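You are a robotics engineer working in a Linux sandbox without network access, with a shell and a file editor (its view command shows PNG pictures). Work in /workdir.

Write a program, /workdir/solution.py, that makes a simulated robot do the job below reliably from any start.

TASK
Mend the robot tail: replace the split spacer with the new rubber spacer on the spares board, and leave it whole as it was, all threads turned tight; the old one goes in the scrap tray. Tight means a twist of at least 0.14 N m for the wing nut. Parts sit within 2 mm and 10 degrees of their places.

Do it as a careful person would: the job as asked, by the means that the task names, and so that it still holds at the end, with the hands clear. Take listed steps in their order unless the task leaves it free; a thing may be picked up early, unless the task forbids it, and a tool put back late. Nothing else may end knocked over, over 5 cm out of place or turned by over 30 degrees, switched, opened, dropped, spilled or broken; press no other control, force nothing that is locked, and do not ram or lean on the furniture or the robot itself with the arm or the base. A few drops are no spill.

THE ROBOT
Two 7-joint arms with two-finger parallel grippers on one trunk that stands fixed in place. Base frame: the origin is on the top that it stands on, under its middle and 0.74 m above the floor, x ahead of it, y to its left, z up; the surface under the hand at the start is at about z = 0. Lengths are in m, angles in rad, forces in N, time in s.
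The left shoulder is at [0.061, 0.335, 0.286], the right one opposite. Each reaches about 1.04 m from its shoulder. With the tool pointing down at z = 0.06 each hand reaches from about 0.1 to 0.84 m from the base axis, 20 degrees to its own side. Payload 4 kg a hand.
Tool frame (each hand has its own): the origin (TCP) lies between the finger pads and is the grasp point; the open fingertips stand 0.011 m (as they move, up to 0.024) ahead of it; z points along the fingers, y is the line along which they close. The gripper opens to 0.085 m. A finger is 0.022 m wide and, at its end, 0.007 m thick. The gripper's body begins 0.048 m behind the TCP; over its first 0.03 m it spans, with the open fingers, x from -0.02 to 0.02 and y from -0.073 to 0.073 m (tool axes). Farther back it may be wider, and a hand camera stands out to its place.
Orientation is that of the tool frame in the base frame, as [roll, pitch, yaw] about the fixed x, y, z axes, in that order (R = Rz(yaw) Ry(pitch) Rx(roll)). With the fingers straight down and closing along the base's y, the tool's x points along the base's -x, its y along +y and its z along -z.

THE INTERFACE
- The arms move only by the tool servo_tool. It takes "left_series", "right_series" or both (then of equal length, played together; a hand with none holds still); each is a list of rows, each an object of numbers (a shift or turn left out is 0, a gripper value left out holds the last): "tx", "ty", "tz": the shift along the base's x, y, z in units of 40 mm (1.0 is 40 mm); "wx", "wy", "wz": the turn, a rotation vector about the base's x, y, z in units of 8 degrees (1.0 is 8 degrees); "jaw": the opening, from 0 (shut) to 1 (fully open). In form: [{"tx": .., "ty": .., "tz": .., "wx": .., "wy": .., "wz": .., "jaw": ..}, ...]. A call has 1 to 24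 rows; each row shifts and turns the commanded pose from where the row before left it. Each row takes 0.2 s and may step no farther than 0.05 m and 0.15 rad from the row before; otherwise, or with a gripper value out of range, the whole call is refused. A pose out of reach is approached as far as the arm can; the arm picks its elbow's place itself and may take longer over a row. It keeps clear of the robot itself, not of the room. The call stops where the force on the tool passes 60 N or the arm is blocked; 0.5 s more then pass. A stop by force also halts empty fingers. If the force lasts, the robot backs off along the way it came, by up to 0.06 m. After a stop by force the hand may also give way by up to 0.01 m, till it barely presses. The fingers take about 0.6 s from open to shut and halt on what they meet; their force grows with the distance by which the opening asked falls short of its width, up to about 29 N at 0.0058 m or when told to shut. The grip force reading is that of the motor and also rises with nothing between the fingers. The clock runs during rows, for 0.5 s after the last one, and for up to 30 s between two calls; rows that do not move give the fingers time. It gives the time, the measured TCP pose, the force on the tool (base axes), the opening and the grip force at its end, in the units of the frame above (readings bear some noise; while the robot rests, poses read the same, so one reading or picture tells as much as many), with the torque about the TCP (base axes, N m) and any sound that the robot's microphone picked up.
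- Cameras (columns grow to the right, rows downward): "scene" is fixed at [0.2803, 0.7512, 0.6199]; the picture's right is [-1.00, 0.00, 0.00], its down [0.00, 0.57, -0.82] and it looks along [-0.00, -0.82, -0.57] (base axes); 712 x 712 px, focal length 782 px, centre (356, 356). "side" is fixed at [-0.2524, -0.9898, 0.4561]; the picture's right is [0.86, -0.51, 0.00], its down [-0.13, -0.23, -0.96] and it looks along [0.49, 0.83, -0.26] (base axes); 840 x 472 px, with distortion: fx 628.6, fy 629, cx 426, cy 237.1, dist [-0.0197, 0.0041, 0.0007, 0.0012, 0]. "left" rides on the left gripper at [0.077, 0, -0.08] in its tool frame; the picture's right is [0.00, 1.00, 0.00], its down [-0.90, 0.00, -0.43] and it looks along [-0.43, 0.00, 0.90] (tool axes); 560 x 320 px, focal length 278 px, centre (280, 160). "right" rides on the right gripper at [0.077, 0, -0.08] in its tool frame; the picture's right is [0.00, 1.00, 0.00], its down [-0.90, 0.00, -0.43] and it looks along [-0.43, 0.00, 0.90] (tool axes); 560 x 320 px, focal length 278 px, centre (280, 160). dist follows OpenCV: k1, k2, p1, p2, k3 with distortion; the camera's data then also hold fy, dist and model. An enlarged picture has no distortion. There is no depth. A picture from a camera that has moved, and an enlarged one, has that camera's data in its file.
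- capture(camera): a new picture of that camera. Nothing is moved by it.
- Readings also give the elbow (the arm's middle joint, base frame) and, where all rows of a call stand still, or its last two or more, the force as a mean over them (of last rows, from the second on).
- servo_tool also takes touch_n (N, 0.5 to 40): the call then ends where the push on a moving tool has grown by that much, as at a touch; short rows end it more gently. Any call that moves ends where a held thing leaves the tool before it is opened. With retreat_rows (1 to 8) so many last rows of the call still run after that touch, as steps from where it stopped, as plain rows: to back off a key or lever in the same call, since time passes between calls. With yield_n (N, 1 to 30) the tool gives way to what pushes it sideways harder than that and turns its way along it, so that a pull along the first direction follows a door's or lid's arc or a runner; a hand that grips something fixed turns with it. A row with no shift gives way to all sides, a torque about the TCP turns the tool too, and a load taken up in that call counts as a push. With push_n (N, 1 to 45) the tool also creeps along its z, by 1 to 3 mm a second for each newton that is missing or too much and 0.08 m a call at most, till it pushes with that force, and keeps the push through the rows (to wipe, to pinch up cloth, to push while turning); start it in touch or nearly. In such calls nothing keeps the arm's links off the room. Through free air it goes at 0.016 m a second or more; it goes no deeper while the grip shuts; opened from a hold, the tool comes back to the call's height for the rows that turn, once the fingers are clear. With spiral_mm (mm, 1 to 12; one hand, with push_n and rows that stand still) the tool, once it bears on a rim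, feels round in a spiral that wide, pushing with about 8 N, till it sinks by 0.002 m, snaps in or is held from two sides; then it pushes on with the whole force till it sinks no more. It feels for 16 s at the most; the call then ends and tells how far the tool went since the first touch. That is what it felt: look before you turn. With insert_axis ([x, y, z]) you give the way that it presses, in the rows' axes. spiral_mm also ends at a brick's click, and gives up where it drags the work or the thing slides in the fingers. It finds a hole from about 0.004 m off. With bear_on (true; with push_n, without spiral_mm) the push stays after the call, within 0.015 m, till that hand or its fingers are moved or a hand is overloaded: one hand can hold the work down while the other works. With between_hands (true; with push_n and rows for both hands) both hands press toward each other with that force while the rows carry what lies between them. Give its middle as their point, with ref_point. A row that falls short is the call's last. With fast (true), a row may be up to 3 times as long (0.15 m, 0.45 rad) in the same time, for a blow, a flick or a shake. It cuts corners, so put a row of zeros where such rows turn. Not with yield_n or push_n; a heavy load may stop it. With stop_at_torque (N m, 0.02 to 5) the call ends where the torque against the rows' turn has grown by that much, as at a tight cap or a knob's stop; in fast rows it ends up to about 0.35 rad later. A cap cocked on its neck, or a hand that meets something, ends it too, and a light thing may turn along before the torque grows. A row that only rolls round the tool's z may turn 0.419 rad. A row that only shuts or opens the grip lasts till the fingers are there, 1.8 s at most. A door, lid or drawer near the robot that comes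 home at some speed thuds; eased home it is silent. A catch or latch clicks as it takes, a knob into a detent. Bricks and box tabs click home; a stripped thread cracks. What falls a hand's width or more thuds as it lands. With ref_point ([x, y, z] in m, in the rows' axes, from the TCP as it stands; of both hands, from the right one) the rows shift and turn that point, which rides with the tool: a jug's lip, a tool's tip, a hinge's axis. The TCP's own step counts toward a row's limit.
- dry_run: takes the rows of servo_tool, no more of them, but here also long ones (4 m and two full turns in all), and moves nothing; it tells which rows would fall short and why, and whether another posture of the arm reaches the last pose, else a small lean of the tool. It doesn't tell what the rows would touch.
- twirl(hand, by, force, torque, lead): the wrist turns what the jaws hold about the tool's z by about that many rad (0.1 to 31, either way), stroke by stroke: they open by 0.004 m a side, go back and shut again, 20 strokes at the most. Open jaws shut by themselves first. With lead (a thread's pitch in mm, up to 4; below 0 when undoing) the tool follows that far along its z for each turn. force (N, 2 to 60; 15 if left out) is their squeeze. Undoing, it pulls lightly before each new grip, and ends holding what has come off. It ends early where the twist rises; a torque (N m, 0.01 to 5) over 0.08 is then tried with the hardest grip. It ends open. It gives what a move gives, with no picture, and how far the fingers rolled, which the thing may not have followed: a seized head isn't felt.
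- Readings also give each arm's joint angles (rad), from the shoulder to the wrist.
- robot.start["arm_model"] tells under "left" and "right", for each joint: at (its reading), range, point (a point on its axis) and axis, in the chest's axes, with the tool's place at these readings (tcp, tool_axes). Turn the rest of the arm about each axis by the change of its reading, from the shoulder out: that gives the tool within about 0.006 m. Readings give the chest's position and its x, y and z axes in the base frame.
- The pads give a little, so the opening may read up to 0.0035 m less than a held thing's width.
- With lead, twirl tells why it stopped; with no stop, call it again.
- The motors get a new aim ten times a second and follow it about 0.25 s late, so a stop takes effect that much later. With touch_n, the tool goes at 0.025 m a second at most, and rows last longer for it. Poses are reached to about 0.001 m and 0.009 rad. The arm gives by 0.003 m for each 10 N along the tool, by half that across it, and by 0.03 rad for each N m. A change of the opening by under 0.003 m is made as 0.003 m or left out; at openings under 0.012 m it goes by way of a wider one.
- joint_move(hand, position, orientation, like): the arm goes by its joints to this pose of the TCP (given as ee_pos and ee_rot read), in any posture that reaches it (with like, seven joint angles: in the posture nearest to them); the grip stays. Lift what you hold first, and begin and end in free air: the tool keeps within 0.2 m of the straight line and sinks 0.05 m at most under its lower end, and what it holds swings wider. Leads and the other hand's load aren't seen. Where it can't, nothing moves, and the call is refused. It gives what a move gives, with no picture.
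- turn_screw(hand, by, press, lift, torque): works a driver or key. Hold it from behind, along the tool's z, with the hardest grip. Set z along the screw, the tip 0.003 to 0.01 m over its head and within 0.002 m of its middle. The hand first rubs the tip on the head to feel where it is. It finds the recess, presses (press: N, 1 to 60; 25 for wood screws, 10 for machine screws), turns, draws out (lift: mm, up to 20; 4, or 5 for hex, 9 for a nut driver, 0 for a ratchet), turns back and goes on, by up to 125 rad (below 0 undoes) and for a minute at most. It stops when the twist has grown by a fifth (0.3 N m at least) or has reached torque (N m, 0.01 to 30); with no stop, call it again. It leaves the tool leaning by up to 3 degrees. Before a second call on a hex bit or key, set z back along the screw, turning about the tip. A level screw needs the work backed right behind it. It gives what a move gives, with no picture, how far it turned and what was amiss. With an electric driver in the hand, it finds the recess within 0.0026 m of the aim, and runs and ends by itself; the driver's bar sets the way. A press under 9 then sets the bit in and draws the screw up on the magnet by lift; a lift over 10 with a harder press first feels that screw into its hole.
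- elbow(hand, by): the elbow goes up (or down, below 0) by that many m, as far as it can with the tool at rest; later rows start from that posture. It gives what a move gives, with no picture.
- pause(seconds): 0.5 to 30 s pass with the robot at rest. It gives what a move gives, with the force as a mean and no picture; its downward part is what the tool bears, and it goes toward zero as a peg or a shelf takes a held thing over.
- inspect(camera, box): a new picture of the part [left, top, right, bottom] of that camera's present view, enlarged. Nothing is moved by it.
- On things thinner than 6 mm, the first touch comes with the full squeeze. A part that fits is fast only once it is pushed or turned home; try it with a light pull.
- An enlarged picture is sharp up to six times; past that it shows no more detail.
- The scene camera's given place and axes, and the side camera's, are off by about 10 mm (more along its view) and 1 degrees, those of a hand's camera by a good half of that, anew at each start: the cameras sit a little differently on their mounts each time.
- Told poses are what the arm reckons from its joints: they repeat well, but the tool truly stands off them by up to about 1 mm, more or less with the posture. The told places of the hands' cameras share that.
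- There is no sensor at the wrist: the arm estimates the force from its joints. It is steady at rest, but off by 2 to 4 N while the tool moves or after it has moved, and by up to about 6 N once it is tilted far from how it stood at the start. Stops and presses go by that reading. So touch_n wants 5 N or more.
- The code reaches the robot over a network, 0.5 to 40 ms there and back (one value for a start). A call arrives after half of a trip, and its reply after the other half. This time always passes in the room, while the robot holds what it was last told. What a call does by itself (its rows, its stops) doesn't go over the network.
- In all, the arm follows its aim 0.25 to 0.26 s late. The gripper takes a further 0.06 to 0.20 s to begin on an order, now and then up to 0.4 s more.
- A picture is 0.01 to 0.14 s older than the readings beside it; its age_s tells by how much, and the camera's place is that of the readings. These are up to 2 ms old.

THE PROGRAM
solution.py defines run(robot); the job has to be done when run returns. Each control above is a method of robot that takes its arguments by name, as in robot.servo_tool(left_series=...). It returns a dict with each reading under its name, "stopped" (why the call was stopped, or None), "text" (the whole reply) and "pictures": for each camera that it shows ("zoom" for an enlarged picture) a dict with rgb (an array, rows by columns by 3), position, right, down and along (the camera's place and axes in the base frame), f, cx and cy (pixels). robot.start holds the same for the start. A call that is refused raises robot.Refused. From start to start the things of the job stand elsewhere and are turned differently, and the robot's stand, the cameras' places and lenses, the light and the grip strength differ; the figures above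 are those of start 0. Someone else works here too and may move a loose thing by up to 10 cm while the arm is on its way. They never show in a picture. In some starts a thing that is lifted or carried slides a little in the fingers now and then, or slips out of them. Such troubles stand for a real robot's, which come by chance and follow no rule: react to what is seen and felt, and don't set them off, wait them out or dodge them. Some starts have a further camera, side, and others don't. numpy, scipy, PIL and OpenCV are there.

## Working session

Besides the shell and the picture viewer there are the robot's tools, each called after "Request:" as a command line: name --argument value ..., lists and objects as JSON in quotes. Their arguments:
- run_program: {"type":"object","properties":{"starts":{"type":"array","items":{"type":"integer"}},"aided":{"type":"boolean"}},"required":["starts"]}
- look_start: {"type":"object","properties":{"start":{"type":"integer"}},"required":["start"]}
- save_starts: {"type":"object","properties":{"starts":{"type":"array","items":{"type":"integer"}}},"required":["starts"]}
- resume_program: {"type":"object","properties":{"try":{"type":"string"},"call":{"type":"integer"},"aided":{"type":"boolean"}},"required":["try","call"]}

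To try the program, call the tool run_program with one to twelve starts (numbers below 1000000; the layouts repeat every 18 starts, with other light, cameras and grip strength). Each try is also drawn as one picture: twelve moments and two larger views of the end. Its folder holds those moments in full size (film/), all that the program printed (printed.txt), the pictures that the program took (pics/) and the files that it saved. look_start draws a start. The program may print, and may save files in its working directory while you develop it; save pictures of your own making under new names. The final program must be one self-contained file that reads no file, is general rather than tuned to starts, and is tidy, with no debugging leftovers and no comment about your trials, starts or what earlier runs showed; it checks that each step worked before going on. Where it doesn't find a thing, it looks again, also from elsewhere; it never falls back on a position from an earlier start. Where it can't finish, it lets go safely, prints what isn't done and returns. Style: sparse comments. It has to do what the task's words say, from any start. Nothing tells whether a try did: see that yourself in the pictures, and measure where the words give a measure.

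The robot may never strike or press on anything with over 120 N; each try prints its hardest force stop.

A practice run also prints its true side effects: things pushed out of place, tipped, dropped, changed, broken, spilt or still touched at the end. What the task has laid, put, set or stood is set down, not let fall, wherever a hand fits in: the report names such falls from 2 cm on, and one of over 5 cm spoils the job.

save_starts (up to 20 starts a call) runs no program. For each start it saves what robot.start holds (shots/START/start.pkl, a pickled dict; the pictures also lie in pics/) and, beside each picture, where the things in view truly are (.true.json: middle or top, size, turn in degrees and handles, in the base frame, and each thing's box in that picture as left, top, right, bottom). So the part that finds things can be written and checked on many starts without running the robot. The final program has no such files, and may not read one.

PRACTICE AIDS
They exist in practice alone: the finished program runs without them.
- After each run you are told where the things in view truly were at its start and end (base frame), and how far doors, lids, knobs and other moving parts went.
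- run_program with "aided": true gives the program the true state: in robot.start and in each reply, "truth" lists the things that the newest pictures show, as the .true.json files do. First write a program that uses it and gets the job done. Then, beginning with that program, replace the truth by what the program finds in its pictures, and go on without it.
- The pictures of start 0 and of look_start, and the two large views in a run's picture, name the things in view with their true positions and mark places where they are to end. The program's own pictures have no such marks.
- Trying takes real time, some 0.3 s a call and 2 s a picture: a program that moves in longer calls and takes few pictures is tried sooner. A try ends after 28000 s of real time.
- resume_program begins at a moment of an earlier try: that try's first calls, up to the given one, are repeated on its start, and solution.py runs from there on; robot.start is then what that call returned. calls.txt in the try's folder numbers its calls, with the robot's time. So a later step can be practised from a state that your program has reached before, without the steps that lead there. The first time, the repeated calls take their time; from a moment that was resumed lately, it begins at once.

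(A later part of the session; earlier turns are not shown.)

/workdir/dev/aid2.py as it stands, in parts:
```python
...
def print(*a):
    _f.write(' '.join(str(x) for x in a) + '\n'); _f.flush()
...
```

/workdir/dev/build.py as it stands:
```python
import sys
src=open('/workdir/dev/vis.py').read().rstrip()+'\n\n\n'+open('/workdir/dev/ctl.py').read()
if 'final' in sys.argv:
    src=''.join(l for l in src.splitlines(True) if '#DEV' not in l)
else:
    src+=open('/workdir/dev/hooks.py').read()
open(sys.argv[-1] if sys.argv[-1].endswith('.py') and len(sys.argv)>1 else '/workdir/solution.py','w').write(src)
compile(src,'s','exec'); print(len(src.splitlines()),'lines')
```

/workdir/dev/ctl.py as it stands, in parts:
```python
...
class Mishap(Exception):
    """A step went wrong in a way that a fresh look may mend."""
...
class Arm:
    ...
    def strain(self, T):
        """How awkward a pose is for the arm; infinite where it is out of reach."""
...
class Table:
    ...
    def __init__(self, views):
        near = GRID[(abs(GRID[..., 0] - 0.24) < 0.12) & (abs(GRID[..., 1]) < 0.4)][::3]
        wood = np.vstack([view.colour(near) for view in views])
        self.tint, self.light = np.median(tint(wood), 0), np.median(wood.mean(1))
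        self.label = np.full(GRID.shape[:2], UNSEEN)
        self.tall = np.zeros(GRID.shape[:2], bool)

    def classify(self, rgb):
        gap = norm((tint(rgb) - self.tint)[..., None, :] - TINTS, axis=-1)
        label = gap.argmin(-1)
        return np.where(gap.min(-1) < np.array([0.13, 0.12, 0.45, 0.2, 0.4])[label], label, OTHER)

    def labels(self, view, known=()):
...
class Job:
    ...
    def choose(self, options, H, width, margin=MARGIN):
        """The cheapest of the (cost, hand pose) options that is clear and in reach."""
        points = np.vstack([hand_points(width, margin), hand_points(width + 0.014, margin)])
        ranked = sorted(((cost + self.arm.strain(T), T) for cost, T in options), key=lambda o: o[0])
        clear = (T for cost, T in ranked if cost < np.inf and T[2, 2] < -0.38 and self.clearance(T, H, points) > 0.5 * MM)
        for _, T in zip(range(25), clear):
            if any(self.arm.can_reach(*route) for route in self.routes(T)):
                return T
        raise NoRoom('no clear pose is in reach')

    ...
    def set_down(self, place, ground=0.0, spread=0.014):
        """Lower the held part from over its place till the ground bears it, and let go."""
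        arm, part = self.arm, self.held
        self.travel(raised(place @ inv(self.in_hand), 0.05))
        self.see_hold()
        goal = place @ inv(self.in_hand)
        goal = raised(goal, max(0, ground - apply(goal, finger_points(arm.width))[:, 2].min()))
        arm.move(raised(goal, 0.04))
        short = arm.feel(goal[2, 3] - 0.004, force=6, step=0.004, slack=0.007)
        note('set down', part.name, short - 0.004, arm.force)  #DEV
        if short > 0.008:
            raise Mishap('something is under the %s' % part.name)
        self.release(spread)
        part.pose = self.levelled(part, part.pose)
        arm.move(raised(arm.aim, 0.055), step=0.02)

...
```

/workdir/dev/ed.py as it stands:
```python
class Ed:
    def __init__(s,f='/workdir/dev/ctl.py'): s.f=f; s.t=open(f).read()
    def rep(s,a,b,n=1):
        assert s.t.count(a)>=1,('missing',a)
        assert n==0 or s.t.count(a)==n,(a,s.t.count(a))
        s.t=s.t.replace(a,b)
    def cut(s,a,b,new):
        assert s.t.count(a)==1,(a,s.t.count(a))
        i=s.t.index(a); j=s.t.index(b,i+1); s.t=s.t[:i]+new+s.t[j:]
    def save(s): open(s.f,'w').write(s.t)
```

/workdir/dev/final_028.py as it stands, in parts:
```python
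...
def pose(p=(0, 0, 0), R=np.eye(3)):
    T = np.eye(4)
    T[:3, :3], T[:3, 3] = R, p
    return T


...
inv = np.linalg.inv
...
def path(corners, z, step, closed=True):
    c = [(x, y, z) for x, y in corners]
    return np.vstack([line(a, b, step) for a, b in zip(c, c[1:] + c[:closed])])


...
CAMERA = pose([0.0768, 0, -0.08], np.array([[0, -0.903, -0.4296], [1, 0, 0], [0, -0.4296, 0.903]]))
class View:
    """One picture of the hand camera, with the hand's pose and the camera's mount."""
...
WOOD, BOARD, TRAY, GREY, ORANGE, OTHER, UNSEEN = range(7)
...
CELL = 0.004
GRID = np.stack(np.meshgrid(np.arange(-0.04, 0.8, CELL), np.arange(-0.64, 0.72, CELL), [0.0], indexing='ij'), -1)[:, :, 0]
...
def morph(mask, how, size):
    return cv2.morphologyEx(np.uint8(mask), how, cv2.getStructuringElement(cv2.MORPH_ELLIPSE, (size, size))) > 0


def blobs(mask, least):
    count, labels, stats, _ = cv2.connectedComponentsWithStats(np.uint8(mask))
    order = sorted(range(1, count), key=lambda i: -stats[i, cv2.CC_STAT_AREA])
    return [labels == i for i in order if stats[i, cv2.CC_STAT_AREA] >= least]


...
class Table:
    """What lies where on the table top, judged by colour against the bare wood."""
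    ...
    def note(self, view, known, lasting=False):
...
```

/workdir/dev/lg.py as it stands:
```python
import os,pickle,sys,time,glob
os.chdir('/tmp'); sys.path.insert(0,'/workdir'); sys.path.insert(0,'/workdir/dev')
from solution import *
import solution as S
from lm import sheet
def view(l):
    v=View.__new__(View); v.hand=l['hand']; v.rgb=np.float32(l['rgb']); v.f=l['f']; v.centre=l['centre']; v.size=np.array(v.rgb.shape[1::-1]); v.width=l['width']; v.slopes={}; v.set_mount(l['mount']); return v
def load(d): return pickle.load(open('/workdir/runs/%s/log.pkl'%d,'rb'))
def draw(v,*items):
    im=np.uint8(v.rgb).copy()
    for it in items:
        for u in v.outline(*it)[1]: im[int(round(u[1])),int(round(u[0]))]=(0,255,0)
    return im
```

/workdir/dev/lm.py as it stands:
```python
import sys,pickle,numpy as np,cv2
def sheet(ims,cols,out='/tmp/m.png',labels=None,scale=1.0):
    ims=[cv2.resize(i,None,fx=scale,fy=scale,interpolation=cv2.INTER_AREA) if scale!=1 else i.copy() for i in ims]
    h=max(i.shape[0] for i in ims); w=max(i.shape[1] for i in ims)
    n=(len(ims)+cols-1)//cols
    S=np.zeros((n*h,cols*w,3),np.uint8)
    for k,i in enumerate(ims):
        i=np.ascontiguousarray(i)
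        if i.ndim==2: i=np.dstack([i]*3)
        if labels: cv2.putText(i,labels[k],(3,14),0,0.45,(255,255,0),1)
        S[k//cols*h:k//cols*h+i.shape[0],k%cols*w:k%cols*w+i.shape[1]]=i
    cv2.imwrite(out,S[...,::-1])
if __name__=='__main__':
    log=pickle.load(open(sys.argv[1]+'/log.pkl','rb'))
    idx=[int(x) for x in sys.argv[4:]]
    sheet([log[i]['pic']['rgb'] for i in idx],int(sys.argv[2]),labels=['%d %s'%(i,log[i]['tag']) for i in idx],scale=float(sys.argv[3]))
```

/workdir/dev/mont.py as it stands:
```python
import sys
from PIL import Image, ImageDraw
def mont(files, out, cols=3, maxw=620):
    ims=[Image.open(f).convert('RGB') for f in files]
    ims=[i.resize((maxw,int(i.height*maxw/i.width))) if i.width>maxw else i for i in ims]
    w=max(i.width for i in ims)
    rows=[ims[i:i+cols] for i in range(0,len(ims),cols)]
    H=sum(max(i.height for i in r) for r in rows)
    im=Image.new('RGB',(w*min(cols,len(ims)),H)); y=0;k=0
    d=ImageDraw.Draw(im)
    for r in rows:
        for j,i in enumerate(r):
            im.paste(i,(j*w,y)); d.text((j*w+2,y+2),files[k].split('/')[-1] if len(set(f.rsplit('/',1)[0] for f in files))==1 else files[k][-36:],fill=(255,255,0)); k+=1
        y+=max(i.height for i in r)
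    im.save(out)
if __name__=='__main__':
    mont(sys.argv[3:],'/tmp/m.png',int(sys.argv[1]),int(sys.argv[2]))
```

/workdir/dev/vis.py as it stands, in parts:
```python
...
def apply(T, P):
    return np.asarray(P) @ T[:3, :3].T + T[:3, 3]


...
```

```bash
cd /workdir; cp dev/final_028.py solution.py; for s in 7001 1012 2012 2014 3010 3012 4011; do echo "== $s"; grep -E "=== DROP|RECOVERED|MISHAP|STOP|ELBOW|GIVE|LEFT|heard" runs/031_start$s/out.txt | cut -c1-170 | head -32; done
```

```text
== 7001
   52 === LEFT BEHIND tip
   56 MISHAP Mishap('the tip has left the fingers') 
   71    >> ['heard: pop']
   73 drawn True [-0.2,0.3,-0.3] , 1.0, 0.0], [0.0, 0.0, 1.0]] heard: pop
  284 === LEFT BEHIND wing nut
  288 MISHAP Mishap('the wing nut has left the fingers') 
  381 === LEFT BEHIND top segment
  385 MISHAP Mishap('the top segment has left the fingers') 
  438 === LEFT BEHIND top spacer
  442 MISHAP Mishap('the top spacer has left the fingers') 
  496 === LEFT BEHIND second segment
  500 MISHAP Mishap('the second segment has left the fingers') 
  560 === LEFT BEHIND split spacer
  564 MISHAP Mishap('the split spacer has left the fingers') 
 1169    >> ['heard: snap']
 1171 pressed -0.0003 [-3.8,2.7,14.0] , 0.0002], [0.0, 1.0, 0.0], [-0.0002, 0.0, 1.0]] heard: snap
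== 1012
   46    >> ['heard: pop']
   48 drawn True [0.2,-0.4,2.1] , 1.0, 0.0], [0.0, 0.0, 1.0]] heard: pop
   78    >> ['heard: thud']
   82 === DROP tip r 0.035 pitch 0 [([0.043, -0.008, 0.022], 111)]
  116 MISHAP NoRoom('no clear pose is in reach') 
  148 MISHAP NoRoom('no clear pose is in reach') 
  208    STOP stopped in row 4 (left hand): the held thing left the tool; the commanded pose is now the measured one
  210 MISHAP Mishap('stopped in row 4 (left hand): the held thing left the tool; the commanded pose is now the measured one') 
  243 MISHAP NoRoom('no clear pose is in reach') 
  290 MISHAP NoRoom('no clear pose is in reach') 
  325 MISHAP NoRoom('no clear pose is in reach') 
  372 MISHAP NoRoom('no clear pose is in reach') 
  409 MISHAP NoRoom('no clear pose is in reach') 
  428 GIVE UP NoRoom('no clear pose is in reach')
== 2012
   50    >> ['heard: pop']
   52 drawn True [-1.3,-2.6,-2.4] , 1.0, 0.0], [0.0, 0.0, 1.0]] heard: pop
  301    >> ['heard: thud']
  305 === DROP wing nut r 0.025 pitch 0 [([0.019, -0.155, 0.007], 90)]
  416    ELBOW [0.4199,0.5461,0.321] [0.2955,0.1427,0.0714] [3.136,-1.149,-2.616]
  418    ELBOW [0.421,0.5448,0.3141] [0.2956,0.1427,0.0614] [3.134,-1.148,-2.615]
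  419    ELBOW [0.4241,0.5413,0.29] [0.2957,0.1429,0.0259] [3.136,-1.149,-2.616]
  422    ELBOW [0.4241,0.5411,0.288] [0.2958,0.143,0.0257] [-3.136,-1.152,-2.626]
  424 MISHAP Mishap('something is under the wing nut') 
  424    ELBOW [0.425,0.54,0.2887] [0.2958,0.143,0.0259] [3.126,-1.152,-2.609]
  425    ELBOW [0.4199,0.5451,0.3251] [0.2956,0.1429,0.0761] [3.126,-1.15,-2.608]
  433    ELBOW [0.3849,0.5941,0.3289] [0.3329,0.149,0.0713] [-3.14,-1.148,-2.358]
  435    ELBOW [0.385,0.5949,0.3218] [0.3332,0.149,0.0621] [-3.138,-1.148,-2.349]
  436    ELBOW [0.3888,0.5921,0.2971] [0.3331,0.1496,0.0257] [-3.136,-1.148,-2.351]
  439    ELBOW [0.3888,0.5921,0.2971] [0.3332,0.1497,0.0257] [-3.136,-1.148,-2.352]
  440 MISHAP Mishap('something is under the wing nut') 
  440    ELBOW [0.3891,0.5919,0.2961] [0.3331,0.1497,0.0257] [-3.136,-1.148,-2.351]
  450    ELBOW [0.3941,0.583,0.325] [0.365,0.153,0.0712] [-3.138,-1.152,-2.362]
  452    ELBOW [0.3971,0.579,0.319] [0.3655,0.1528,0.0615] [3.128,-1.15,-2.353]
  453    ELBOW [0.4011,0.577,0.293] [0.3656,0.1536,0.0257] [3.14,-1.152,-2.365]
  456    ELBOW [0.4011,0.577,0.293] [0.3658,0.1538,0.0257] [3.14,-1.152,-2.365]
  457 MISHAP Mishap('something is under the wing nut') 
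  457    ELBOW [0.4011,0.577,0.293] [0.3657,0.1538,0.0257] [3.14,-1.153,-2.367]
  459    ELBOW [0.3951,0.581,0.3288] [0.3653,0.1533,0.0753] [3.138,-1.152,-2.365]
  466    ELBOW [0.3981,0.5771,0.326] [0.3809,0.1569,0.0713] [3.137,-1.154,-2.354]
  468    ELBOW [0.3979,0.5781,0.3189] [0.3818,0.1573,0.062] [3.136,-1.153,-2.346]
  469    ELBOW [0.4018,0.5749,0.2951] [0.3814,0.1573,0.0256] [3.138,-1.154,-2.347]
  472    ELBOW [0.4021,0.5751,0.294] [0.3815,0.1574,0.0255] [-3.138,-1.156,-2.355]
  473    ELBOW [0.4021,0.5751,0.294] [0.3814,0.1574,0.0254] [-3.138,-1.156,-2.355]
  550 MISHAP Mishap('something is under the wing nut') 
  566 MISHAP Mishap('something is under the wing nut') 
  632 MISHAP Mishap('something is under the wing nut') 
== 2014
   46    >> ['heard: pop']
   48 drawn True [-0.4,1.4,0.3] , 1.0, 0.0], [0.0, 0.0, 1.0]] heard: pop
  299    >> ['heard: thud']
  303 === DROP wing nut r 0.025 pitch 0 [([-0.098, 0.164, 0.008], 0)]
  550 MISHAP Mishap('the wing nut is not to be found') 
  627 === RECOVERED
  646    >> ['heard: thud']
  650 === DROP wing nut r 0.035 pitch 0 [([-0.092, 0.147, 0.007], 90)]
  675 MISHAP Mishap('the fingers missed the wing nut') 
  786 === RECOVERED
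  804    >> ['heard: thud']
  808 === DROP wing nut r 0.012 pitch 0 [([0.098, -0.006, 0.008], 78)]
  920    STOP stopped in row 20 (left hand): the force on the tool passed its limit at 69 N (the readings are from after the stop); the commanded pose is now the measured
  924 MISHAP Mishap('stopped in row 20 (left hand): the force on the tool passed its limit at 69 N (the readings are from after the stop); the commanded pose is now the m
 1145 MISHAP Mishap('the wing nut is not to be found') 
 1148 GIVE UP Mishap('the wing nut is not to be found')
== 3010
   47    >> ['heard: pop']
   49 drawn True [1.4,-0.5,-1.6] , 1.0, 0.0], [0.0, 0.0, 1.0]] heard: pop
  323    >> ['heard: thud']
  327 === DROP top segment r 0.025 pitch 0 [([-0.029, -0.224, 0.013], 90)]
  447 === RECOVERED
  467    >> ['heard: thud']
  471 === DROP top segment r 0.012 pitch 0 [([-0.081, -0.345, 0.008], 0)]
  551 MISHAP NoRoom('no clear pose is in reach') 
  570 === RECOVERED
  570 MISHAP NoRoom('no clear pose is in reach') 
  588 MISHAP NoRoom('no clear pose is in reach') 
  607 MISHAP NoRoom('no clear pose is in reach') 
  625 MISHAP NoRoom('no clear pose is in reach') 
  645 MISHAP NoRoom('no clear pose is in reach') 
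  662 MISHAP NoRoom('no clear pose is in reach') 
  682 MISHAP NoRoom('no clear pose is in reach') 
  700 MISHAP NoRoom('no clear pose is in reach') 
  710 GIVE UP NoRoom('no clear pose is in reach')
  710 MISHAP OutOfReach('the hand fell short of its goal') 
== 3012
   49    >> ['heard: pop']
   51 drawn True [-0.1,0.5,-0.4] , 1.0, 0.0], [0.0, 0.0, 1.0]] heard: pop
  334    >> ['heard: thud']
  338 === DROP top segment r 0.012 pitch 0 [([-0.006, -0.08, 0.013], 90)]
  439 === RECOVERED
  456    >> ['heard: thud']
  460 === DROP top segment r 0.05 pitch 0 [([-0.026, -0.12, 0.013], 90)]
  524 === RECOVERED
  542    >> ['heard: thud']
  546 === DROP top segment r 0.035 pitch 0 [([-0.215, 0.048, 0.013], 90)]
  608 === RECOVERED
  629 === DROP top segment r 0.035 pitch 0 [([0.093, -0.176, 0.008], 0)]
  779 MISHAP Mishap('the top segment is not to be found') 
  953 MISHAP Mishap('the top segment is not to be found') 
  956 GIVE UP Mishap('the top segment is not to be found')
== 4011
   58    >> ['heard: thud']
   62 === DROP new spacer r 0.035 pitch 0 [([0.082, 0.022, 0.007], 9)]
   70 MISHAP NoRoom('no clear pose is in reach') 
   84 MISHAP NoRoom('no clear pose is in reach') 
  111 MISHAP NoRoom('no clear pose is in reach') 
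  125 MISHAP NoRoom('no clear pose is in reach') 
  151 MISHAP NoRoom('no clear pose is in reach') 
  166 MISHAP NoRoom('no clear pose is in reach') 
  202 MISHAP NoRoom('no clear pose is in reach') 
  227 MISHAP Mishap('something is under the fingers') 
  232 GIVE UP Mishap('something is under the fingers')
```

```bash
cd /workdir; cat dev/ls.sh; grep -v ELBOW runs/031_start2012/out.txt | awk '$1>=305 && $1<=722' | grep -v "dry\|candidates" | cut -c1-200 | head -70
```

```text
#!/bin/bash
# usage: ls.sh run_start [from] [to] [maxlines]
awk -v a=${2:-0} -v b=${3:-99999} '$1>=a && $1<=b' runs/$1/out.txt | grep -v " candidates \|   fits " | cut -c1-175 | awk '{k=$2; if(k=="dry"){n++; if(n==1)print substr($0,1,8) "dry " substr($0,45,110); next} if(n>1)print "   ...",n,"dry"; n=0; print}' | head -${4:-80}
  305 === DROP wing nut r 0.025 pitch 0 [([0.019, -0.155, 0.007], 90)]
  310 stand 0.7542 [-0.0002,0.0003] -152.1
  310 fit wing nut False 0.0957 0 [0.3555,0.0079,0.1635] [-1.656,0.776] -61.48 err [-19.7,155.0,163.6] yaw -16.0 tilt 90
  310 fit wing nut False 0.1248 0.0634 [0.3679,-0.0001,0.1469] [1.0162,-0.7202] -106.8 err [-7.0,146.8,146.9] yaw -16.0 tilt 90
  318 fit wing nut False 0.2783 0 [0.3436,-0.1599,0.0109] [54.1943,17.7207] 109.6 err [-24.7,-10.7,4.6] yaw -16.0 tilt 90
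  323 fit wing nut True 0.3083 0 [0.2827,-0.1845,0.0109] [-49.6216,-28.6443] -60 err [-98.5,-41.0,4.0] yaw -16.0 tilt 90
  330 fit wing nut True 0.5204 0 [0.2789,-0.1615,0.0109] [-42.0613,38.8988] -132.9 err [-101.3,-9.6,4.0] yaw -16.0 tilt 90
  344 fit wing nut True 0.4769 0 [0.3785,-0.1397,0.007] [-13.7843,-55.6096] -14.06 err [1.8,0.4,-0.0] yaw -16.0 tilt 90
  344    stands out 0.8294 0 0.8156
  344 === bring wing nut lay_aside
  362 fetched wing nut 0.0151
  383 fit wing nut True 0.5051 0 [0.2702,-0.1013,0.007] [-48.5839,30.3627] -122.2 err [4.2,-1.6,-0.0] yaw 60.0 tilt 90
  383    stands out 0.4841 0.0023 0.9947
  392 fit wing nut True 0.3159 0 [0.2626,-0.0959,0.0071] [-49.496,28.8503] -120.4 err [-3.5,3.7,-0.0] yaw 60.0 tilt 90
  398 fit wing nut True 0.3425 0 [0.2626,-0.0958,0.0069] [-49.7686,28.3868] -119.6 err [-3.6,3.7,-0.0] yaw 60.0 tilt 90
  406 gripped wing nut 0.034 36.9 [-0.0003,0.0004,-0.0006] [-0.1,-1.7,0.6]
  418    fits [0.4877,0.4403]
  418 fit wing nut True 0.4877 0 [0.2867,0.1378,0.0527] [-20.8818,-12.1259] -46.08 err [-0.9,-0.7,5.1] yaw 111.0 tilt 155
  418 hold wing nut [-0.0003,0.0,-0.0006] [0.0087,-0.0615,0.1357]
  424 set down wing nut 0.0041 [-1.9,-0.6,-0.3]
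  424 MISHAP Mishap('something is under the wing nut') 
  435    fits [0.4467,0.415]
  435 fit wing nut True 0.4467 0 [0.3258,0.1419,0.0525] [-17.1966,-17.0991] -31.2 err [-1.4,-1.2,5.0] yaw 126.0 tilt 155
  435 hold wing nut [-0.0,-0.0001,0.0001] [0.0296,-0.074,-0.3316]
  440 set down wing nut 0.0041 [-0.7,-0.2,0.7]
  440 MISHAP Mishap('something is under the wing nut') 
  452    fits [0.4439,0.4147]
  452 fit wing nut True 0.4439 0 [0.3578,0.1458,0.0525] [-17.1821,-16.8282] -30.8 err [-1.3,-0.3,4.9] yaw 126.0 tilt 155
  452 hold wing nut [-0.0,0.0,0.0] [-0.0289,-0.0799,0.5693]
  457 set down wing nut 0.004 [-2.3,0.5,0.5]
  457 MISHAP Mishap('something is under the wing nut') 
  468    fits [0.4409,0.4119]
  468 fit wing nut True 0.4409 0 [0.3736,0.1498,0.0526] [-17.0854,-16.8192] -31.21 err [-1.5,-0.3,5.0] yaw 126.0 tilt 155
  468 hold wing nut [-0.0,-0.0,-0.0] [-0.043,-0.082,-0.3478]
  473 set down wing nut 0.0038 [-2.6,0.5,0.1]
  476 fit wing nut False 0.145 0 [0.3738,0.1499,0.0059] [-16.1778,-15.3306] -30.89 err [0.8,1.0,6.4] yaw 127.0 tilt 127
  487 fit wing nut True 0.6063 0 [0.367,0.1441,0.0107] [35.2363,27.6573] 127 err [0.3,0.5,0.2] yaw 127.0 tilt 127
  487    stands out 0.869 0 1
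  496 fit wing nut True 0.414 0 [0.367,0.1443,0.0106] [36.2583,27.2819] 126.7 err [0.5,0.6,0.2] yaw 127.0 tilt 127
  504 gripped wing nut 0.034 36.5 [0.0002,-0.0,0.0002] [-0.9,-2.3,1.4]
  513    fits [0.4818,0.6889]
  513 fit wing nut True 0.6889 0 [0.3162,0.1385,0.059] [41.7799,11.8291] 107.2 err [-1.6,-0.1,-1.6] yaw 106.0 tilt 129
  513 hold wing nut [-0.0018,-0.0002,0.0014] [2.6806,0.4565,-2.9111]
  518 set down wing nut -0.0014 [-0.3,-0.9,0.8]
  520 fit wing nut True 0.4656 0 [0.3211,0.1388,0.0109] [43.7727,11.1321] 102.4 err [0.6,1.2,0.5] yaw 103.0 tilt 127
  524 fit wing nut True 0.3828 0 [0.3226,0.1391,0.0119] [44.2831,11.6813] 99.77 err [2.1,1.6,1.6] yaw 103.0 tilt 127
  534 gripped wing nut 0.034 36.6 [-0.0001,-0.0005,-0.0] [-2.4,-1.1,2.3]
  545    fits [0.4174,0.5057]
  545 fit wing nut True 0.5057 0 [0.234,0.071,0.0503] [21.4841,20.5492] 136.2 err [0.6,0.5,-0.6] yaw 131.0 tilt 31
  545 hold wing nut [-0.0018,-0.0001,0.0026] [1.0796,-0.5709,-0.9814]
  550 set down wing nut 0.006 [1.8,-4.0,0.1]
  550 MISHAP Mishap('something is under the wing nut') 
  561    fits [0.5504,0.5055]
  561 fit wing nut True 0.5504 0 [0.2335,0.0697,0.0529] [21.3803,20.3399] 136.2 err [0.2,0.2,-1.0] yaw 131.0 tilt 31
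  561 hold wing nut [-0.0,0.0,0.0] [0.0098,0.0059,0.0133]
  566 set down wing nut 0.0048 [1.3,-1.0,-0.4]
  566 MISHAP Mishap('something is under the wing nut') 
  577    fits [0.5498,0.5006]
  577 fit wing nut True 0.5498 0 [0.233,0.0699,0.0531] [21.2918,20.5733] 136.6 err [0.7,0.5,-0.8] yaw 131.0 tilt 31
  577 hold wing nut [0.0,-0.0,-0.0] [-0.0021,0.0173,0.3442]
  583 set down wing nut 0.004 [1.9,-2.5,-1.7]
  585 fit wing nut False 0.2445 0 [0.235,0.0713,0.0113] [16.8837,20.468] 134.6 err [-4.9,-8.1,11.6] yaw 150.0 tilt 127
  596 fit wing nut True 0.5675 0 [0.2399,0.0772,0.0106] [22.4259,42.3] 149 err [0.7,0.4,0.7] yaw 150.0 tilt 127
  596    stands out 0.8651 0 1
  605 fit wing nut True 0.3351 0 [0.2403,0.077,0.01] [23.3278,43.7309] 150.4 err [1.2,0.4,0.5] yaw 150.0 tilt 127
  612 gripped wing nut 0.034 36.9 [-0.0004,0.0001,-0.0001] [-0.3,0.3,-1.4]
  627    fits [0.3342,0.5901]
  627 fit wing nut True 0.5901 0 [0.3272,0.1413,0.052] [-27.9805,-15.4115] -57.33 err [0.7,0.4,-1.1] yaw -57.0 tilt 34
  627 hold wing nut [-0.0011,-0.0001,-0.0004] [8.6652,-1.3987,-2.0926]
  632 set down wing nut 0.0125 [-2.1,0.1,-1.4]
```

```bash
cd /workdir; awk '$1>=808 && $1<=935' runs/031_start2014/out.txt | grep -v " dry" | cut -c1-220 | head -40; echo; awk '$1>=629 && $1<=780' runs/031_start3012/out.txt | grep -v " dry" | cut -c1-220 | head -40
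```

```text
  808 === DROP wing nut r 0.012 pitch 0 [([0.098, -0.006, 0.008], 78)]
  811 stand 0.7922 [0.0003,0.0002] -74.31
  811 fit wing nut False 0.1087 0 [0.2808,-0.0932,0.1489] [0.2132,-0.7608] 41.35 err [-99.2,5.7,148.0] yaw -92.0 tilt 78
  811 fit wing nut False 0.1354 0 [0.2914,-0.0941,0.147] [-2.4804,1.4597] 14.34 err [-88.9,5.1,146.1] yaw -92.0 tilt 78
  816 candidates []
  818 candidates [[0.5927,0.3374,0.01]]
  820 candidates [[0.3128,-0.3322,0.01],[0.266,-0.2461,0.01]]
  824 fit wing nut True 0.5677 0 [0.2456,-0.2566,0.0113] [47.1977,-32.3616] 54.88 err [-128.5,-161.6,3.0] yaw -92.0 tilt 78
  833 candidates [[0.2874,0.4602,0.01]]
  838 candidates [[0.2162,-0.3146,0.01],[0.2392,-0.2813,0.01],[0.262,-0.2501,0.01],[0.2177,-0.2998,0.01],[0.251,-0.2519,0.01],[0.3022,-0.3504,0.01],[0.3224,-0.3204,0.01],[0.2014,-0.327,0.01]]
  844 fit wing nut True 0.4139 0 [0.2758,-0.2664,0.0123] [30.0234,48.4088] 146.2 err [-100.5,-161.4,3.6] yaw -92.0 tilt 78
  848 fit wing nut True 0.3272 0 [0.2338,-0.305,0.0121] [-41.1428,39.6551] -132.5 err [-151.3,-201.0,3.5] yaw -92.0 tilt 78
  858 candidates []
  860 candidates [[0.2336,-0.3597,0.01],[0.2658,-0.3822,0.01],[0.2338,-0.3738,0.01],[0.2903,-0.2589,0.01],[0.2651,-0.2497,0.01]]
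  865 fit wing nut True 0.3957 0 [0.2738,-0.2659,0.012] [27.7176,49.5453] 152 err [-102.8,-160.8,3.0] yaw -92.0 tilt 78
  873 fit wing nut True 0.5508 0 [0.213,-0.3054,0.011] [47.2888,-32.3431] 55.59 err [-161.1,-210.4,3.0] yaw -92.0 tilt 78
  878 fit wing nut True 0.5399 0 [0.3,-0.3357,0.0113] [47.478,-31.9569] 55.92 err [-74.1,-240.7,3.0] yaw -92.0 tilt 78
  883 fit wing nut True 0.5429 0 [0.2116,-0.3061,0.0113] [47.4676,-31.991] 55.76 err [-162.5,-211.1,3.0] yaw -92.0 tilt 78
  889 fit wing nut True 0.4647 0 [0.2956,-0.3444,0.0114] [50.5681,-26.7698] 62.76 err [-78.2,-248.7,3.0] yaw -92.0 tilt 78
  894 fit wing nut False 0.2491 0 [0.2155,-0.315,0.0183] [-0.4661,-0.0708] 55.99 err [-164.5,-216.0,3.2] yaw -92.0 tilt 78
  899 fit wing nut True 0.4211 0 [0.2896,-0.3533,0.0119] [42.895,-37.9015] 49.44 err [-85.0,-259.0,3.6] yaw -92.0 tilt 78
  905 fit wing nut True 0.6739 0 [0.2451,-0.3445,0.0117] [-32.0893,-47.1178] -34.76 err [-138.9,-251.4,3.0] yaw -92.0 tilt 78
  909 fit wing nut True 0.744 0 [0.2553,-0.3538,0.0252] [-31.6103,-46.9143] -36.59 err [-128.6,-260.7,16.1] yaw -92.0 tilt 78
  914 fit wing nut True 0.6681 0 [0.2632,-0.3571,0.0117] [-32.1064,-47.0953] -34.43 err [-120.8,-263.9,3.0] yaw -92.0 tilt 78
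  920    STOP stopped in row 20 (left hand): the force on the tool passed its limit at 69 N (the readings are from after the stop); the commanded pose is now the measured one
  924 MISHAP Mishap('stopped in row 20 (left hand): the force on the tool passed its limit at 69 N (the readings are from after the stop); the commanded pose is now the measured one') 
  932 stand 0.782 [-0.0003,-0.0006] -74.21
  932 fit wing nut False 0.1452 0 [0.2813,-0.0944,0.1489] [1.5592,0.0206] 87.45 err [-98.5,4.6,148.0] yaw -92.0 tilt 78
  932 fit wing nut False 0.1405 0.0885 [0.296,-0.0989,0.1471] [-0.5759,-1.1829] -75.61 err [-84.1,-0.1,146.2] yaw -92.0 tilt 78
  935 candidates [[0.2645,-0.2499,0.01],[0.0722,0.2893,0.01]]

  629 === DROP top segment r 0.035 pitch 0 [([0.093, -0.176, 0.008], 0)]
  631 candidates [[0.3858,0.5372,0.01],[0.2465,-0.3311,0.01],[0.2849,-0.2945,0.01]]
  636 fit top segment False 0.2198 0 [0.2756,-0.3036,0.0058] [-25.5278,-3.9253] -7.114 err [-97.2,2.1,7.8] yaw 43.0 tilt 0
  640 fit top segment False 0.2844 0 [0.2402,-0.3129,0.0222] [54.8275,-14.3504] 77 err [-125.7,-1.7,11.8] yaw 43.0 tilt 0
  651 candidates [[0.0331,-0.2199,0.01],[-0.002,-0.291,0.01],[0.3398,-0.3696,0.01],[0.3248,-0.4148,0.01]]
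  656 candidates [[-0.0014,0.0408,0.01]]
  659 candidates []
  664 fit top segment True 0.7055 0 [0.3162,-0.3816,0.0209] [54.6642,-16.8729] 74.56 err [-49.6,-71.4,9.4] yaw 43.0 tilt 0
  668 fit top segment True 0.5466 0 [0.3057,-0.3987,0.0204] [-16.8414,-54.7528] -16.47 err [-66.2,-101.0,9.1] yaw 43.0 tilt 0
  676 fit top segment False 0.0168 0 [0.0476,-0.2055,0.0068] [-0.0532,-23.8303] 86.85 err [-236.1,-65.0,-19.2] yaw -84.0 tilt 0
  685 fit top segment True 0.5388 0 [0.4025,0.5301,0.0153] [0.1773,54.6995] 173.5 err [112.4,676.4,-20.5] yaw -84.0 tilt 0
  685    stands out 1 0.6087 0.6093
  694 fit top segment False 0.2603 0 [0.3226,-0.1434,0.0307] [57.2167,1.9683] 92.92 err [46.2,0.9,-8.1] yaw -84.0 tilt 0
  699 fit top segment False 0.4495 0 [0.3246,-0.148,0.0312] [56.8539,5.7389] 97.84 err [47.7,-3.4,-8.3] yaw -84.0 tilt 0
  706 fit top segment False 0.2698 0 [0.3179,-0.1252,0.0302] [57.2363,2.5658] 92.82 err [41.7,18.9,-8.9] yaw -84.0 tilt 0
  713 fit top segment False 0.4402 0 [0.3196,-0.1679,0.03] [56.721,4.867] 91.72 err [43.3,-23.4,-8.0] yaw -84.0 tilt 0
  718 fit top segment False 0.3257 0 [0.3334,-0.0943,0.031] [-57.0086,-5.4621] -85.63 err [41.8,37.5,-8.3] yaw -84.0 tilt 0
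  725 fit top segment False 0.3039 0 [0.2728,-0.1732,0.03] [55.878,-12.2877] 76.02 err [-2.0,-31.3,-8.5] yaw -84.0 tilt 0
  734 fit top segment True 0.7111 0 [0.2924,-0.0624,0.0182] [5.3273,-56.4771] 8.546 err [15.1,68.6,-21.3] yaw -84.0 tilt 0
  743 fit top segment True 0.6616 0 [0.2479,-0.16,0.0304] [-57.0298,-5.3952] -84.13 err [-43.5,-28.7,-8.2] yaw -84.0 tilt 0
  743    stands out 1 0.2734 0.6541
  750 fit top segment False 0.2191 0 [0.2669,-0.0952,0.0065] [20.2903,-8.1943] -118 err [-17.4,35.9,-21.8] yaw -84.0 tilt 0
  756 fit top segment False 0.313 0 [0.2437,-0.1526,0.0352] [-56.1766,-1.2343] -80.79 err [-47.3,-20.0,-6.1] yaw -84.0 tilt 0
  762 fit top segment False 0.3779 0 [0.225,-0.1053,0.0299] [56.665,4.659] 90.72 err [-51.1,39.1,-8.2] yaw -84.0 tilt 0
  769 fit top segment False 0.2814 0 [0.2381,-0.1356,0.0327] [-54.837,-12.9264] -73.55 err [-51.8,-5.4,-6.6] yaw -84.0 tilt 0
  779 stand 0.8482 [0.0002,-0.0004] -84.55
  779 fit top segment False 0.29 0.504 [0.2834,-0.1317,0.1301] [-2.7983,0.2637] -86.66 err [-0.6,-0.2,24.1] yaw -84.0 tilt 0
  779 MISHAP Mishap('the top segment is not to be found') 
```

```bash
cd /workdir; awk '$2>=908 && $2<=928' runs/031_start2014/calls.txt | tr '\n' ';'; cat > solution.py <<'E'
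def run(robot):
    out=open('out.txt','w')
    out.write(robot.start['text']); out.close()
    robot.capture(camera='scene'); robot.capture(camera='left')
    try: robot.capture(camera='side')
    except Exception: pass
E
```

```text
696 908.2 s dry_run;697 908.2 s dry_run;698 909.2 s servo_tool;699 909.2 s inspect;700 912.8 s dry_run;701 912.8 s dry_run;702 913.9 s servo_tool;703 913.9 s inspect;704 917.4 s dry_run;705 917.5 s dry_run;706 920.0 s servo_tool;707 924.5 s servo_tool;708 926.0 s pause;709 927.2 s servo_tool;710 927.4 s dry_run;
```

Request:
resume_program --try "031_start2014" --call 707 --aided true

```text
start 2014: the program ran to its end; ended at 925 s after 3 calls; force stops 1, the hardest at 69 N; side effects: none; picture: runs/032_start2014/film.png
truly, at the start (base frame, m): tail stand middle [0.283, -0.094, 0.088], turned -74.0 degrees; tail segment middle [0.284, -0.1, 0.036], turned -74.0 degrees; rubber spacer middle [0.283, -0.094, 0.049], turned -74.0 degrees; tail segment middle [0.284, -0.1, 0.062], turned -74.0 degrees; rubber spacer middle [0.283, -0.094, 0.075], turned -74.0 degrees; tail segment middle [0.284, -0.1, 0.088], turned -74.0 degrees; rubber spacer middle [0.227, 0.181, 0.013], turned 173.0 degrees; tail segment middle [0.284, -0.1, 0.113], turned -74.0 degrees; rubber spacer middle [0.283, -0.094, 0.126], turned -74.0 degrees; tail segment middle [0.285, -0.101, 0.139], turned -74.0 degrees; wing nut middle [0.283, -0.094, 0.157], turned -74.0 degrees; tail tip middle [0.283, -0.094, 0.184], turned -74.0 degrees; split spacer middle [0.283, -0.094, 0.101], turned -74.0 degrees; scrap tray top [0.273, -0.315, 0.004], turned -124.0 degrees; tail leaflet middle [0.483, -0.078, 0.133], turned -91.0 degrees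; scrap tray middle [0.273, -0.315, 0.015], turned -124.0 degrees
truly, at the end (base frame, m): tail stand middle [0.283, -0.094, 0.088], turned -74.0 degrees; tail segment middle [0.284, -0.1, 0.036], turned -74.0 degrees; rubber spacer middle [0.282, -0.094, 0.049], turned -74.0 degrees; tail segment middle [0.284, -0.1, 0.062], turned -74.0 degrees; rubber spacer middle [0.282, -0.094, 0.075], turned -74.0 degrees; tail segment middle [0.284, -0.1, 0.088], turned -74.0 degrees; rubber spacer middle [0.225, 0.183, 0.013], turned 172.0 degrees; tail segment middle [0.284, -0.1, 0.113], turned -74.0 degrees; rubber spacer middle [0.282, -0.094, 0.126], turned -74.0 degrees; tail segment middle [0.284, -0.1, 0.139], turned -74.0 degrees; wing nut middle [0.38, -0.099, 0.008], turned -92.0 degrees; tail tip middle [0.176, -0.177, 0.017], turned -75.0 degrees; split spacer middle [0.282, -0.094, 0.101], turned -74.0 degrees; scrap tray top [0.273, -0.315, 0.004], turned -124.0 degrees; tail leaflet middle [0.483, -0.078, 0.133], turned -91.0 degrees; spares board middle [0.22, 0.126, 0.004], turned -61.0 degrees
```

```bash
cd /workdir; cp dev/final_028.py solution.py; d=$(ls -d runs/*start2014 | tail -1); echo $d; grep -v "^right_\(con\|mom\|grip\|fin\)" $d/out.txt | cut -c1-250; ls $d/pics; python3 dev/mont.py 3 1800 $d/pics/*.png
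```

```text
runs/032_start2014
time_s: 924.5
left_ee_pos: [0.5395, 0.2436, 0.2953]
left_ee_rot: [-3.079, -0.068, -1.152]
left_contact_force: [0.9, 1.1, 2.4]
left_moment: [-0.07, 0.2, 0.09]
left_grip_width: 0.0481
left_finger_force: 0.1
left_joint angles: [-0.34, 0.49, -0.81, 1.415, 0.361, 1.293, 0.674]
left_elbow: [0.24, 0.402, 0.6591]
right_ee_pos: [0.2799, -0.6202, 0.4197]
right_ee_rot: [3.141, 0.0, 2.014]
right_joint angles: [1.227, -0.63, 1.283, 1.395, 0.635, 1.881, 2.229]
right_elbow: [-0.013, -0.5622, 0.6289]
left joints allow a turn about the tool's z of: [2.967, -4.189]
chest position: [0.0001, 0.0001, 0.2857]
chest axes: [[1.0, 0.0, 0.0], [0.0, 1.0, 0.0], [0.0, 0.0, 1.0]]
stops so far: 1, the hardest at 69 N
stopped in row 20 (left hand): the force on the tool passed its limit at 69 N (the readings are from after the stop); the commanded pose is now the measured one
763_scene.json
763_scene.png
764_left.json
764_left.png
765_side.json
765_side.png
```

View /tmp/m.png

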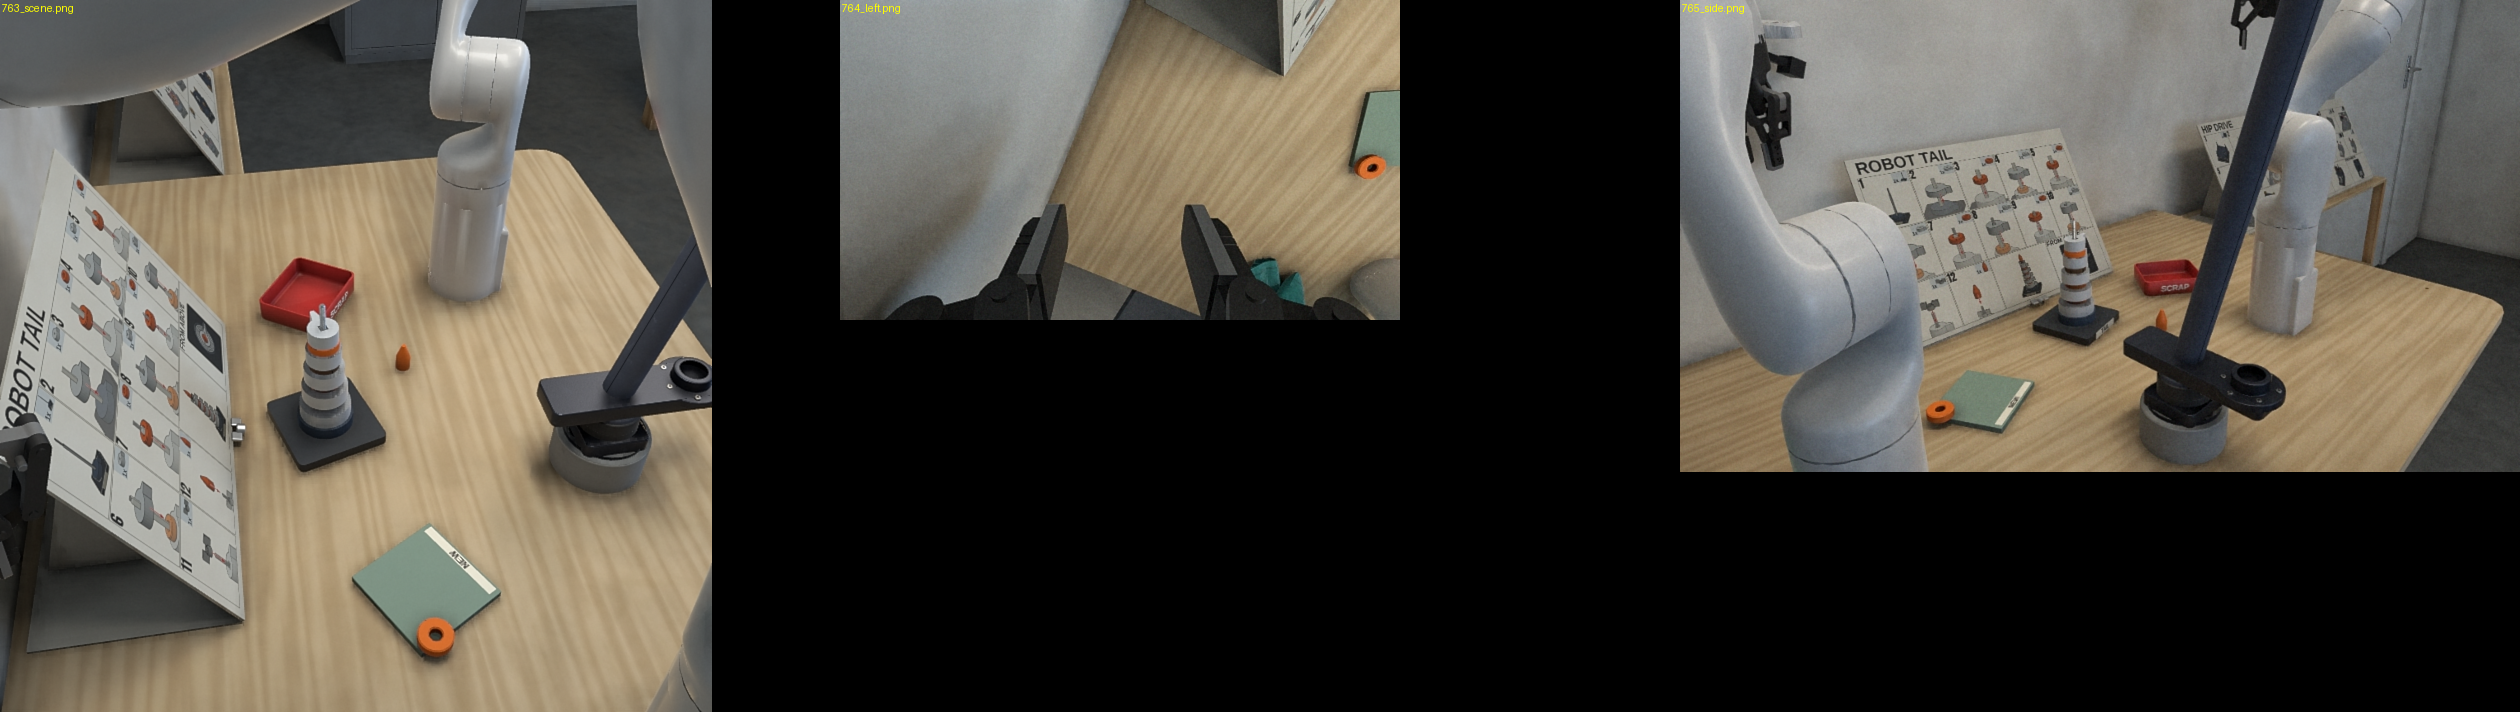

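```bash
cd /workdir/dev; python3 build.py >/dev/null; cat > t29.py <<'E'
from lg import *
import json
rows={}
for d in sorted(glob.glob('/workdir/runs/02[58]_*')):
    pics=sorted([p for p in glob.glob(d+'/pics/*_left.png') if '000_' not in p],key=lambda p:int(os.path.basename(p).split('_')[0]))
    def V(f):
        p=json.load(open(f[:-4]+'.json')); p['rgb']=cv2.imread(f)[...,::-1]
        axes=np.array([p[k] for k in('right','down','along')]).T
        return View(p,(pose(p['position'],axes)@inv(CAMERA))[:3,3],CAMERA,0.05)
    vs=[V(f) for f in pics]
    t=Table(vs[:2]); out=[]
    def edge():
        wood=blobs(morph(t.label==WOOD,cv2.MORPH_OPEN,5),1)[0]
        return GRID[wood][:,0].max()
    for v in vs[:2]: t.note(v,[],lasting=True)
    first=edge(); unseen=(t.label[int((first+0.04)/CELL)+3 if first<0.77 else -1]==UNSEEN).mean()
    xs=[]
    for f in glob.glob(d+'/pics/*.json'):
        if '000_' in f: continue
        p=json.load(open(f)); axes=np.array([p[k] for k in('right','down','along')]).T
        xs.append((pose(p['position'],axes)@inv(CAMERA))[0,3])
    for v in vs[2:]: t.note(v,[])
    print(d[-13:],int(d[-4:])%18,'edge %.3f later %.3f unseen %.2f max hand x %.3f gap %.3f'%(first,edge(),unseen,max(xs),first-max(xs)))
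E
python3 t29.py; cp final_028.py ../solution.py
```

```text
025_start5010 6 edge 0.672 later 0.672 unseen 0.32 max hand x 0.328 gap 0.344
025_start5011 7 edge 0.768 later 0.768 unseen 0.45 max hand x 0.522 gap 0.246
025_start5012 8 edge 0.776 later 0.776 unseen 0.44 max hand x 0.422 gap 0.354
025_start5013 9 edge 0.752 later 0.752 unseen 0.36 max hand x 0.429 gap 0.323
025_start5014 10 edge 0.708 later 0.708 unseen 0.34 max hand x 0.404 gap 0.304
025_start5015 11 edge 0.648 later 0.648 unseen 0.32 max hand x 0.353 gap 0.295
025_start5016 12 edge 0.664 later 0.676 unseen 0.32 max hand x 0.364 gap 0.300
025_start5017 13 edge 0.604 later 0.600 unseen 0.27 max hand x 0.325 gap 0.279
025_start5018 14 edge 0.708 later 0.708 unseen 0.36 max hand x 0.356 gap 0.352
025_start5019 15 edge 0.760 later 0.760 unseen 0.44 max hand x 0.419 gap 0.341
025_start5020 16 edge 0.612 later 0.612 unseen 0.29 max hand x 0.313 gap 0.299
025_start5021 17 edge 0.708 later 0.708 unseen 0.34 max hand x 0.412 gap 0.296
028_start6012 0 edge 0.692 later 0.692 unseen 0.34 max hand x 0.371 gap 0.321
028_start6013 1 edge 0.596 later 0.596 unseen 0.25 max hand x 0.288 gap 0.308
028_start6014 2 edge 0.588 later 0.588 unseen 0.24 max hand x 0.300 gap 0.288
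028_start6015 3 edge 0.640 later 0.640 unseen 0.31 max hand x 0.316 gap 0.324
028_start6016 4 edge 0.596 later 0.596 unseen 0.25 max hand x 0.286 gap 0.310
028_start6017 5 edge 0.652 later 0.656 unseen 0.32 max hand x 0.394 gap 0.258
028_start6018 6 edge 0.664 later 0.664 unseen 0.32 max hand x 0.329 gap 0.335
028_start6019 7 edge 0.748 later 0.748 unseen 0.42 max hand x 0.438 gap 0.310
028_start6020 8 edge 0.740 later 0.740 unseen 0.34 max hand x 0.368 gap 0.372
028_start6021 9 edge 0.744 later 0.744 unseen 0.42 max hand x 0.423 gap 0.321
028_start6022 10 edge 0.716 later 0.716 unseen 0.35 max hand x 0.401 gap 0.315
028_start6023 11 edge 0.664 later 0.664 unseen 0.32 max hand x 0.353 gap 0.311
```

```bash
cd /workdir; python3 - <<'E'
import sys; sys.path.insert(0,'dev')
from ed import Ed
e=Ed()
e.rep("""        self.tall = np.zeros(GRID.shape[:2], bool)

""","""        self.tall = np.zeros(GRID.shape[:2], bool)

    def far_edge(self):
        \"\"\"The x at which the top ends and the wall may begin.\"\"\"
        return GRID[np.any(blobs(morph(self.label == WOOD, cv2.MORPH_OPEN, 5), 0.01 / CELL ** 2), 0)][:, 0].max()

""")
e.rep("""        ranked = sorted(((cost + self.arm.strain(T), T) for cost, T in options), key=lambda o: o[0])
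""","""        wall = self.table.far_edge() - 0.03
        ranked = sorted(((cost + self.arm.strain(T), T) for cost, T in options
                         if T[0, 3] + 0.12 < wall and apply(T, points)[:, 0].max() < wall), key=lambda o: o[0])
""")
e.rep("""        if short > 0.008:
            raise Mishap('something is under the %s' % part.name)""","""        if short > (0.008 if place[2, 2] > 0.99 else 0.012):
            raise Mishap('something is under the %s' % part.name)""")
e.save()
E
python3 dev/build.py >/dev/null; cd dev; sed -i 's/    first=edge(); /    first=t.far_edge(); /; s/first,edge(),unseen/first,t.far_edge(),unseen/' t29.py; python3 t29.py | awk '{printf "%s/%s ",$4,$6}'; echo; cd ..; grep -n "self.choose\|self.hover" dev/ctl.py | wc -l; sed -n '/def prepare/,/def steps/p' dev/ctl.py; python3 dev/build.py final; cp solution.py dev/final_033.py; cp dev/ctl.py dev/ctl_033.py; grep -nE "[ ;]note\(|sketch|_tb|truth|#DEV|open\(|pickle" solution.py; python3 -c "print([s%18 for s in range(6024,6036)])"
```

```text
0.672/0.672 0.768/0.768 0.776/0.776 0.752/0.752 0.708/0.708 0.648/0.648 0.664/0.676 0.604/0.604 0.708/0.708 0.760/0.760 0.612/0.612 0.708/0.708 0.692/0.692 0.596/0.596 0.588/0.588 0.640/0.640 0.596/0.596 0.652/0.656 0.664/0.664 0.748/0.748 0.740/0.740 0.744/0.744 0.716/0.716 0.664/0.664 
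11
    def prepare(self):
        right = self.other_arm
        right.move(at_height(right.aim, 0.4))
        park = hand_pose((0.28, -0.62, 0.42), 0)
        right.move(hand_pose(park[:3, 3], swing_twist(right.aim)[1] + right.easy_twist(park) - right.easy_twist(right.aim)))
        self.take_posture()

        def step(attempt):
            views = self.survey()
            self.table = Table(views)
            self.calibrate(self.rough_stand(views))
            return views
        views = self.keep_trying(step, 3)
        for part in self.stack + [self.split]:
            part.pose, part.on_tail = raised(self.stand, part.seat), True
        for view in views:
            view.set_mount(self.mount)
            self.table.note(view, self.known_things(view), lasting=True)
        self.keep_trying(lambda attempt: self.find(self.new, views[:2 * (attempt == 0)]), 3)

    def steps(self):
1621 lines
552:    def note(self, view, known, lasting=False):
[12, 13, 14, 15, 16, 17, 0, 1, 2, 3, 4, 5]
```

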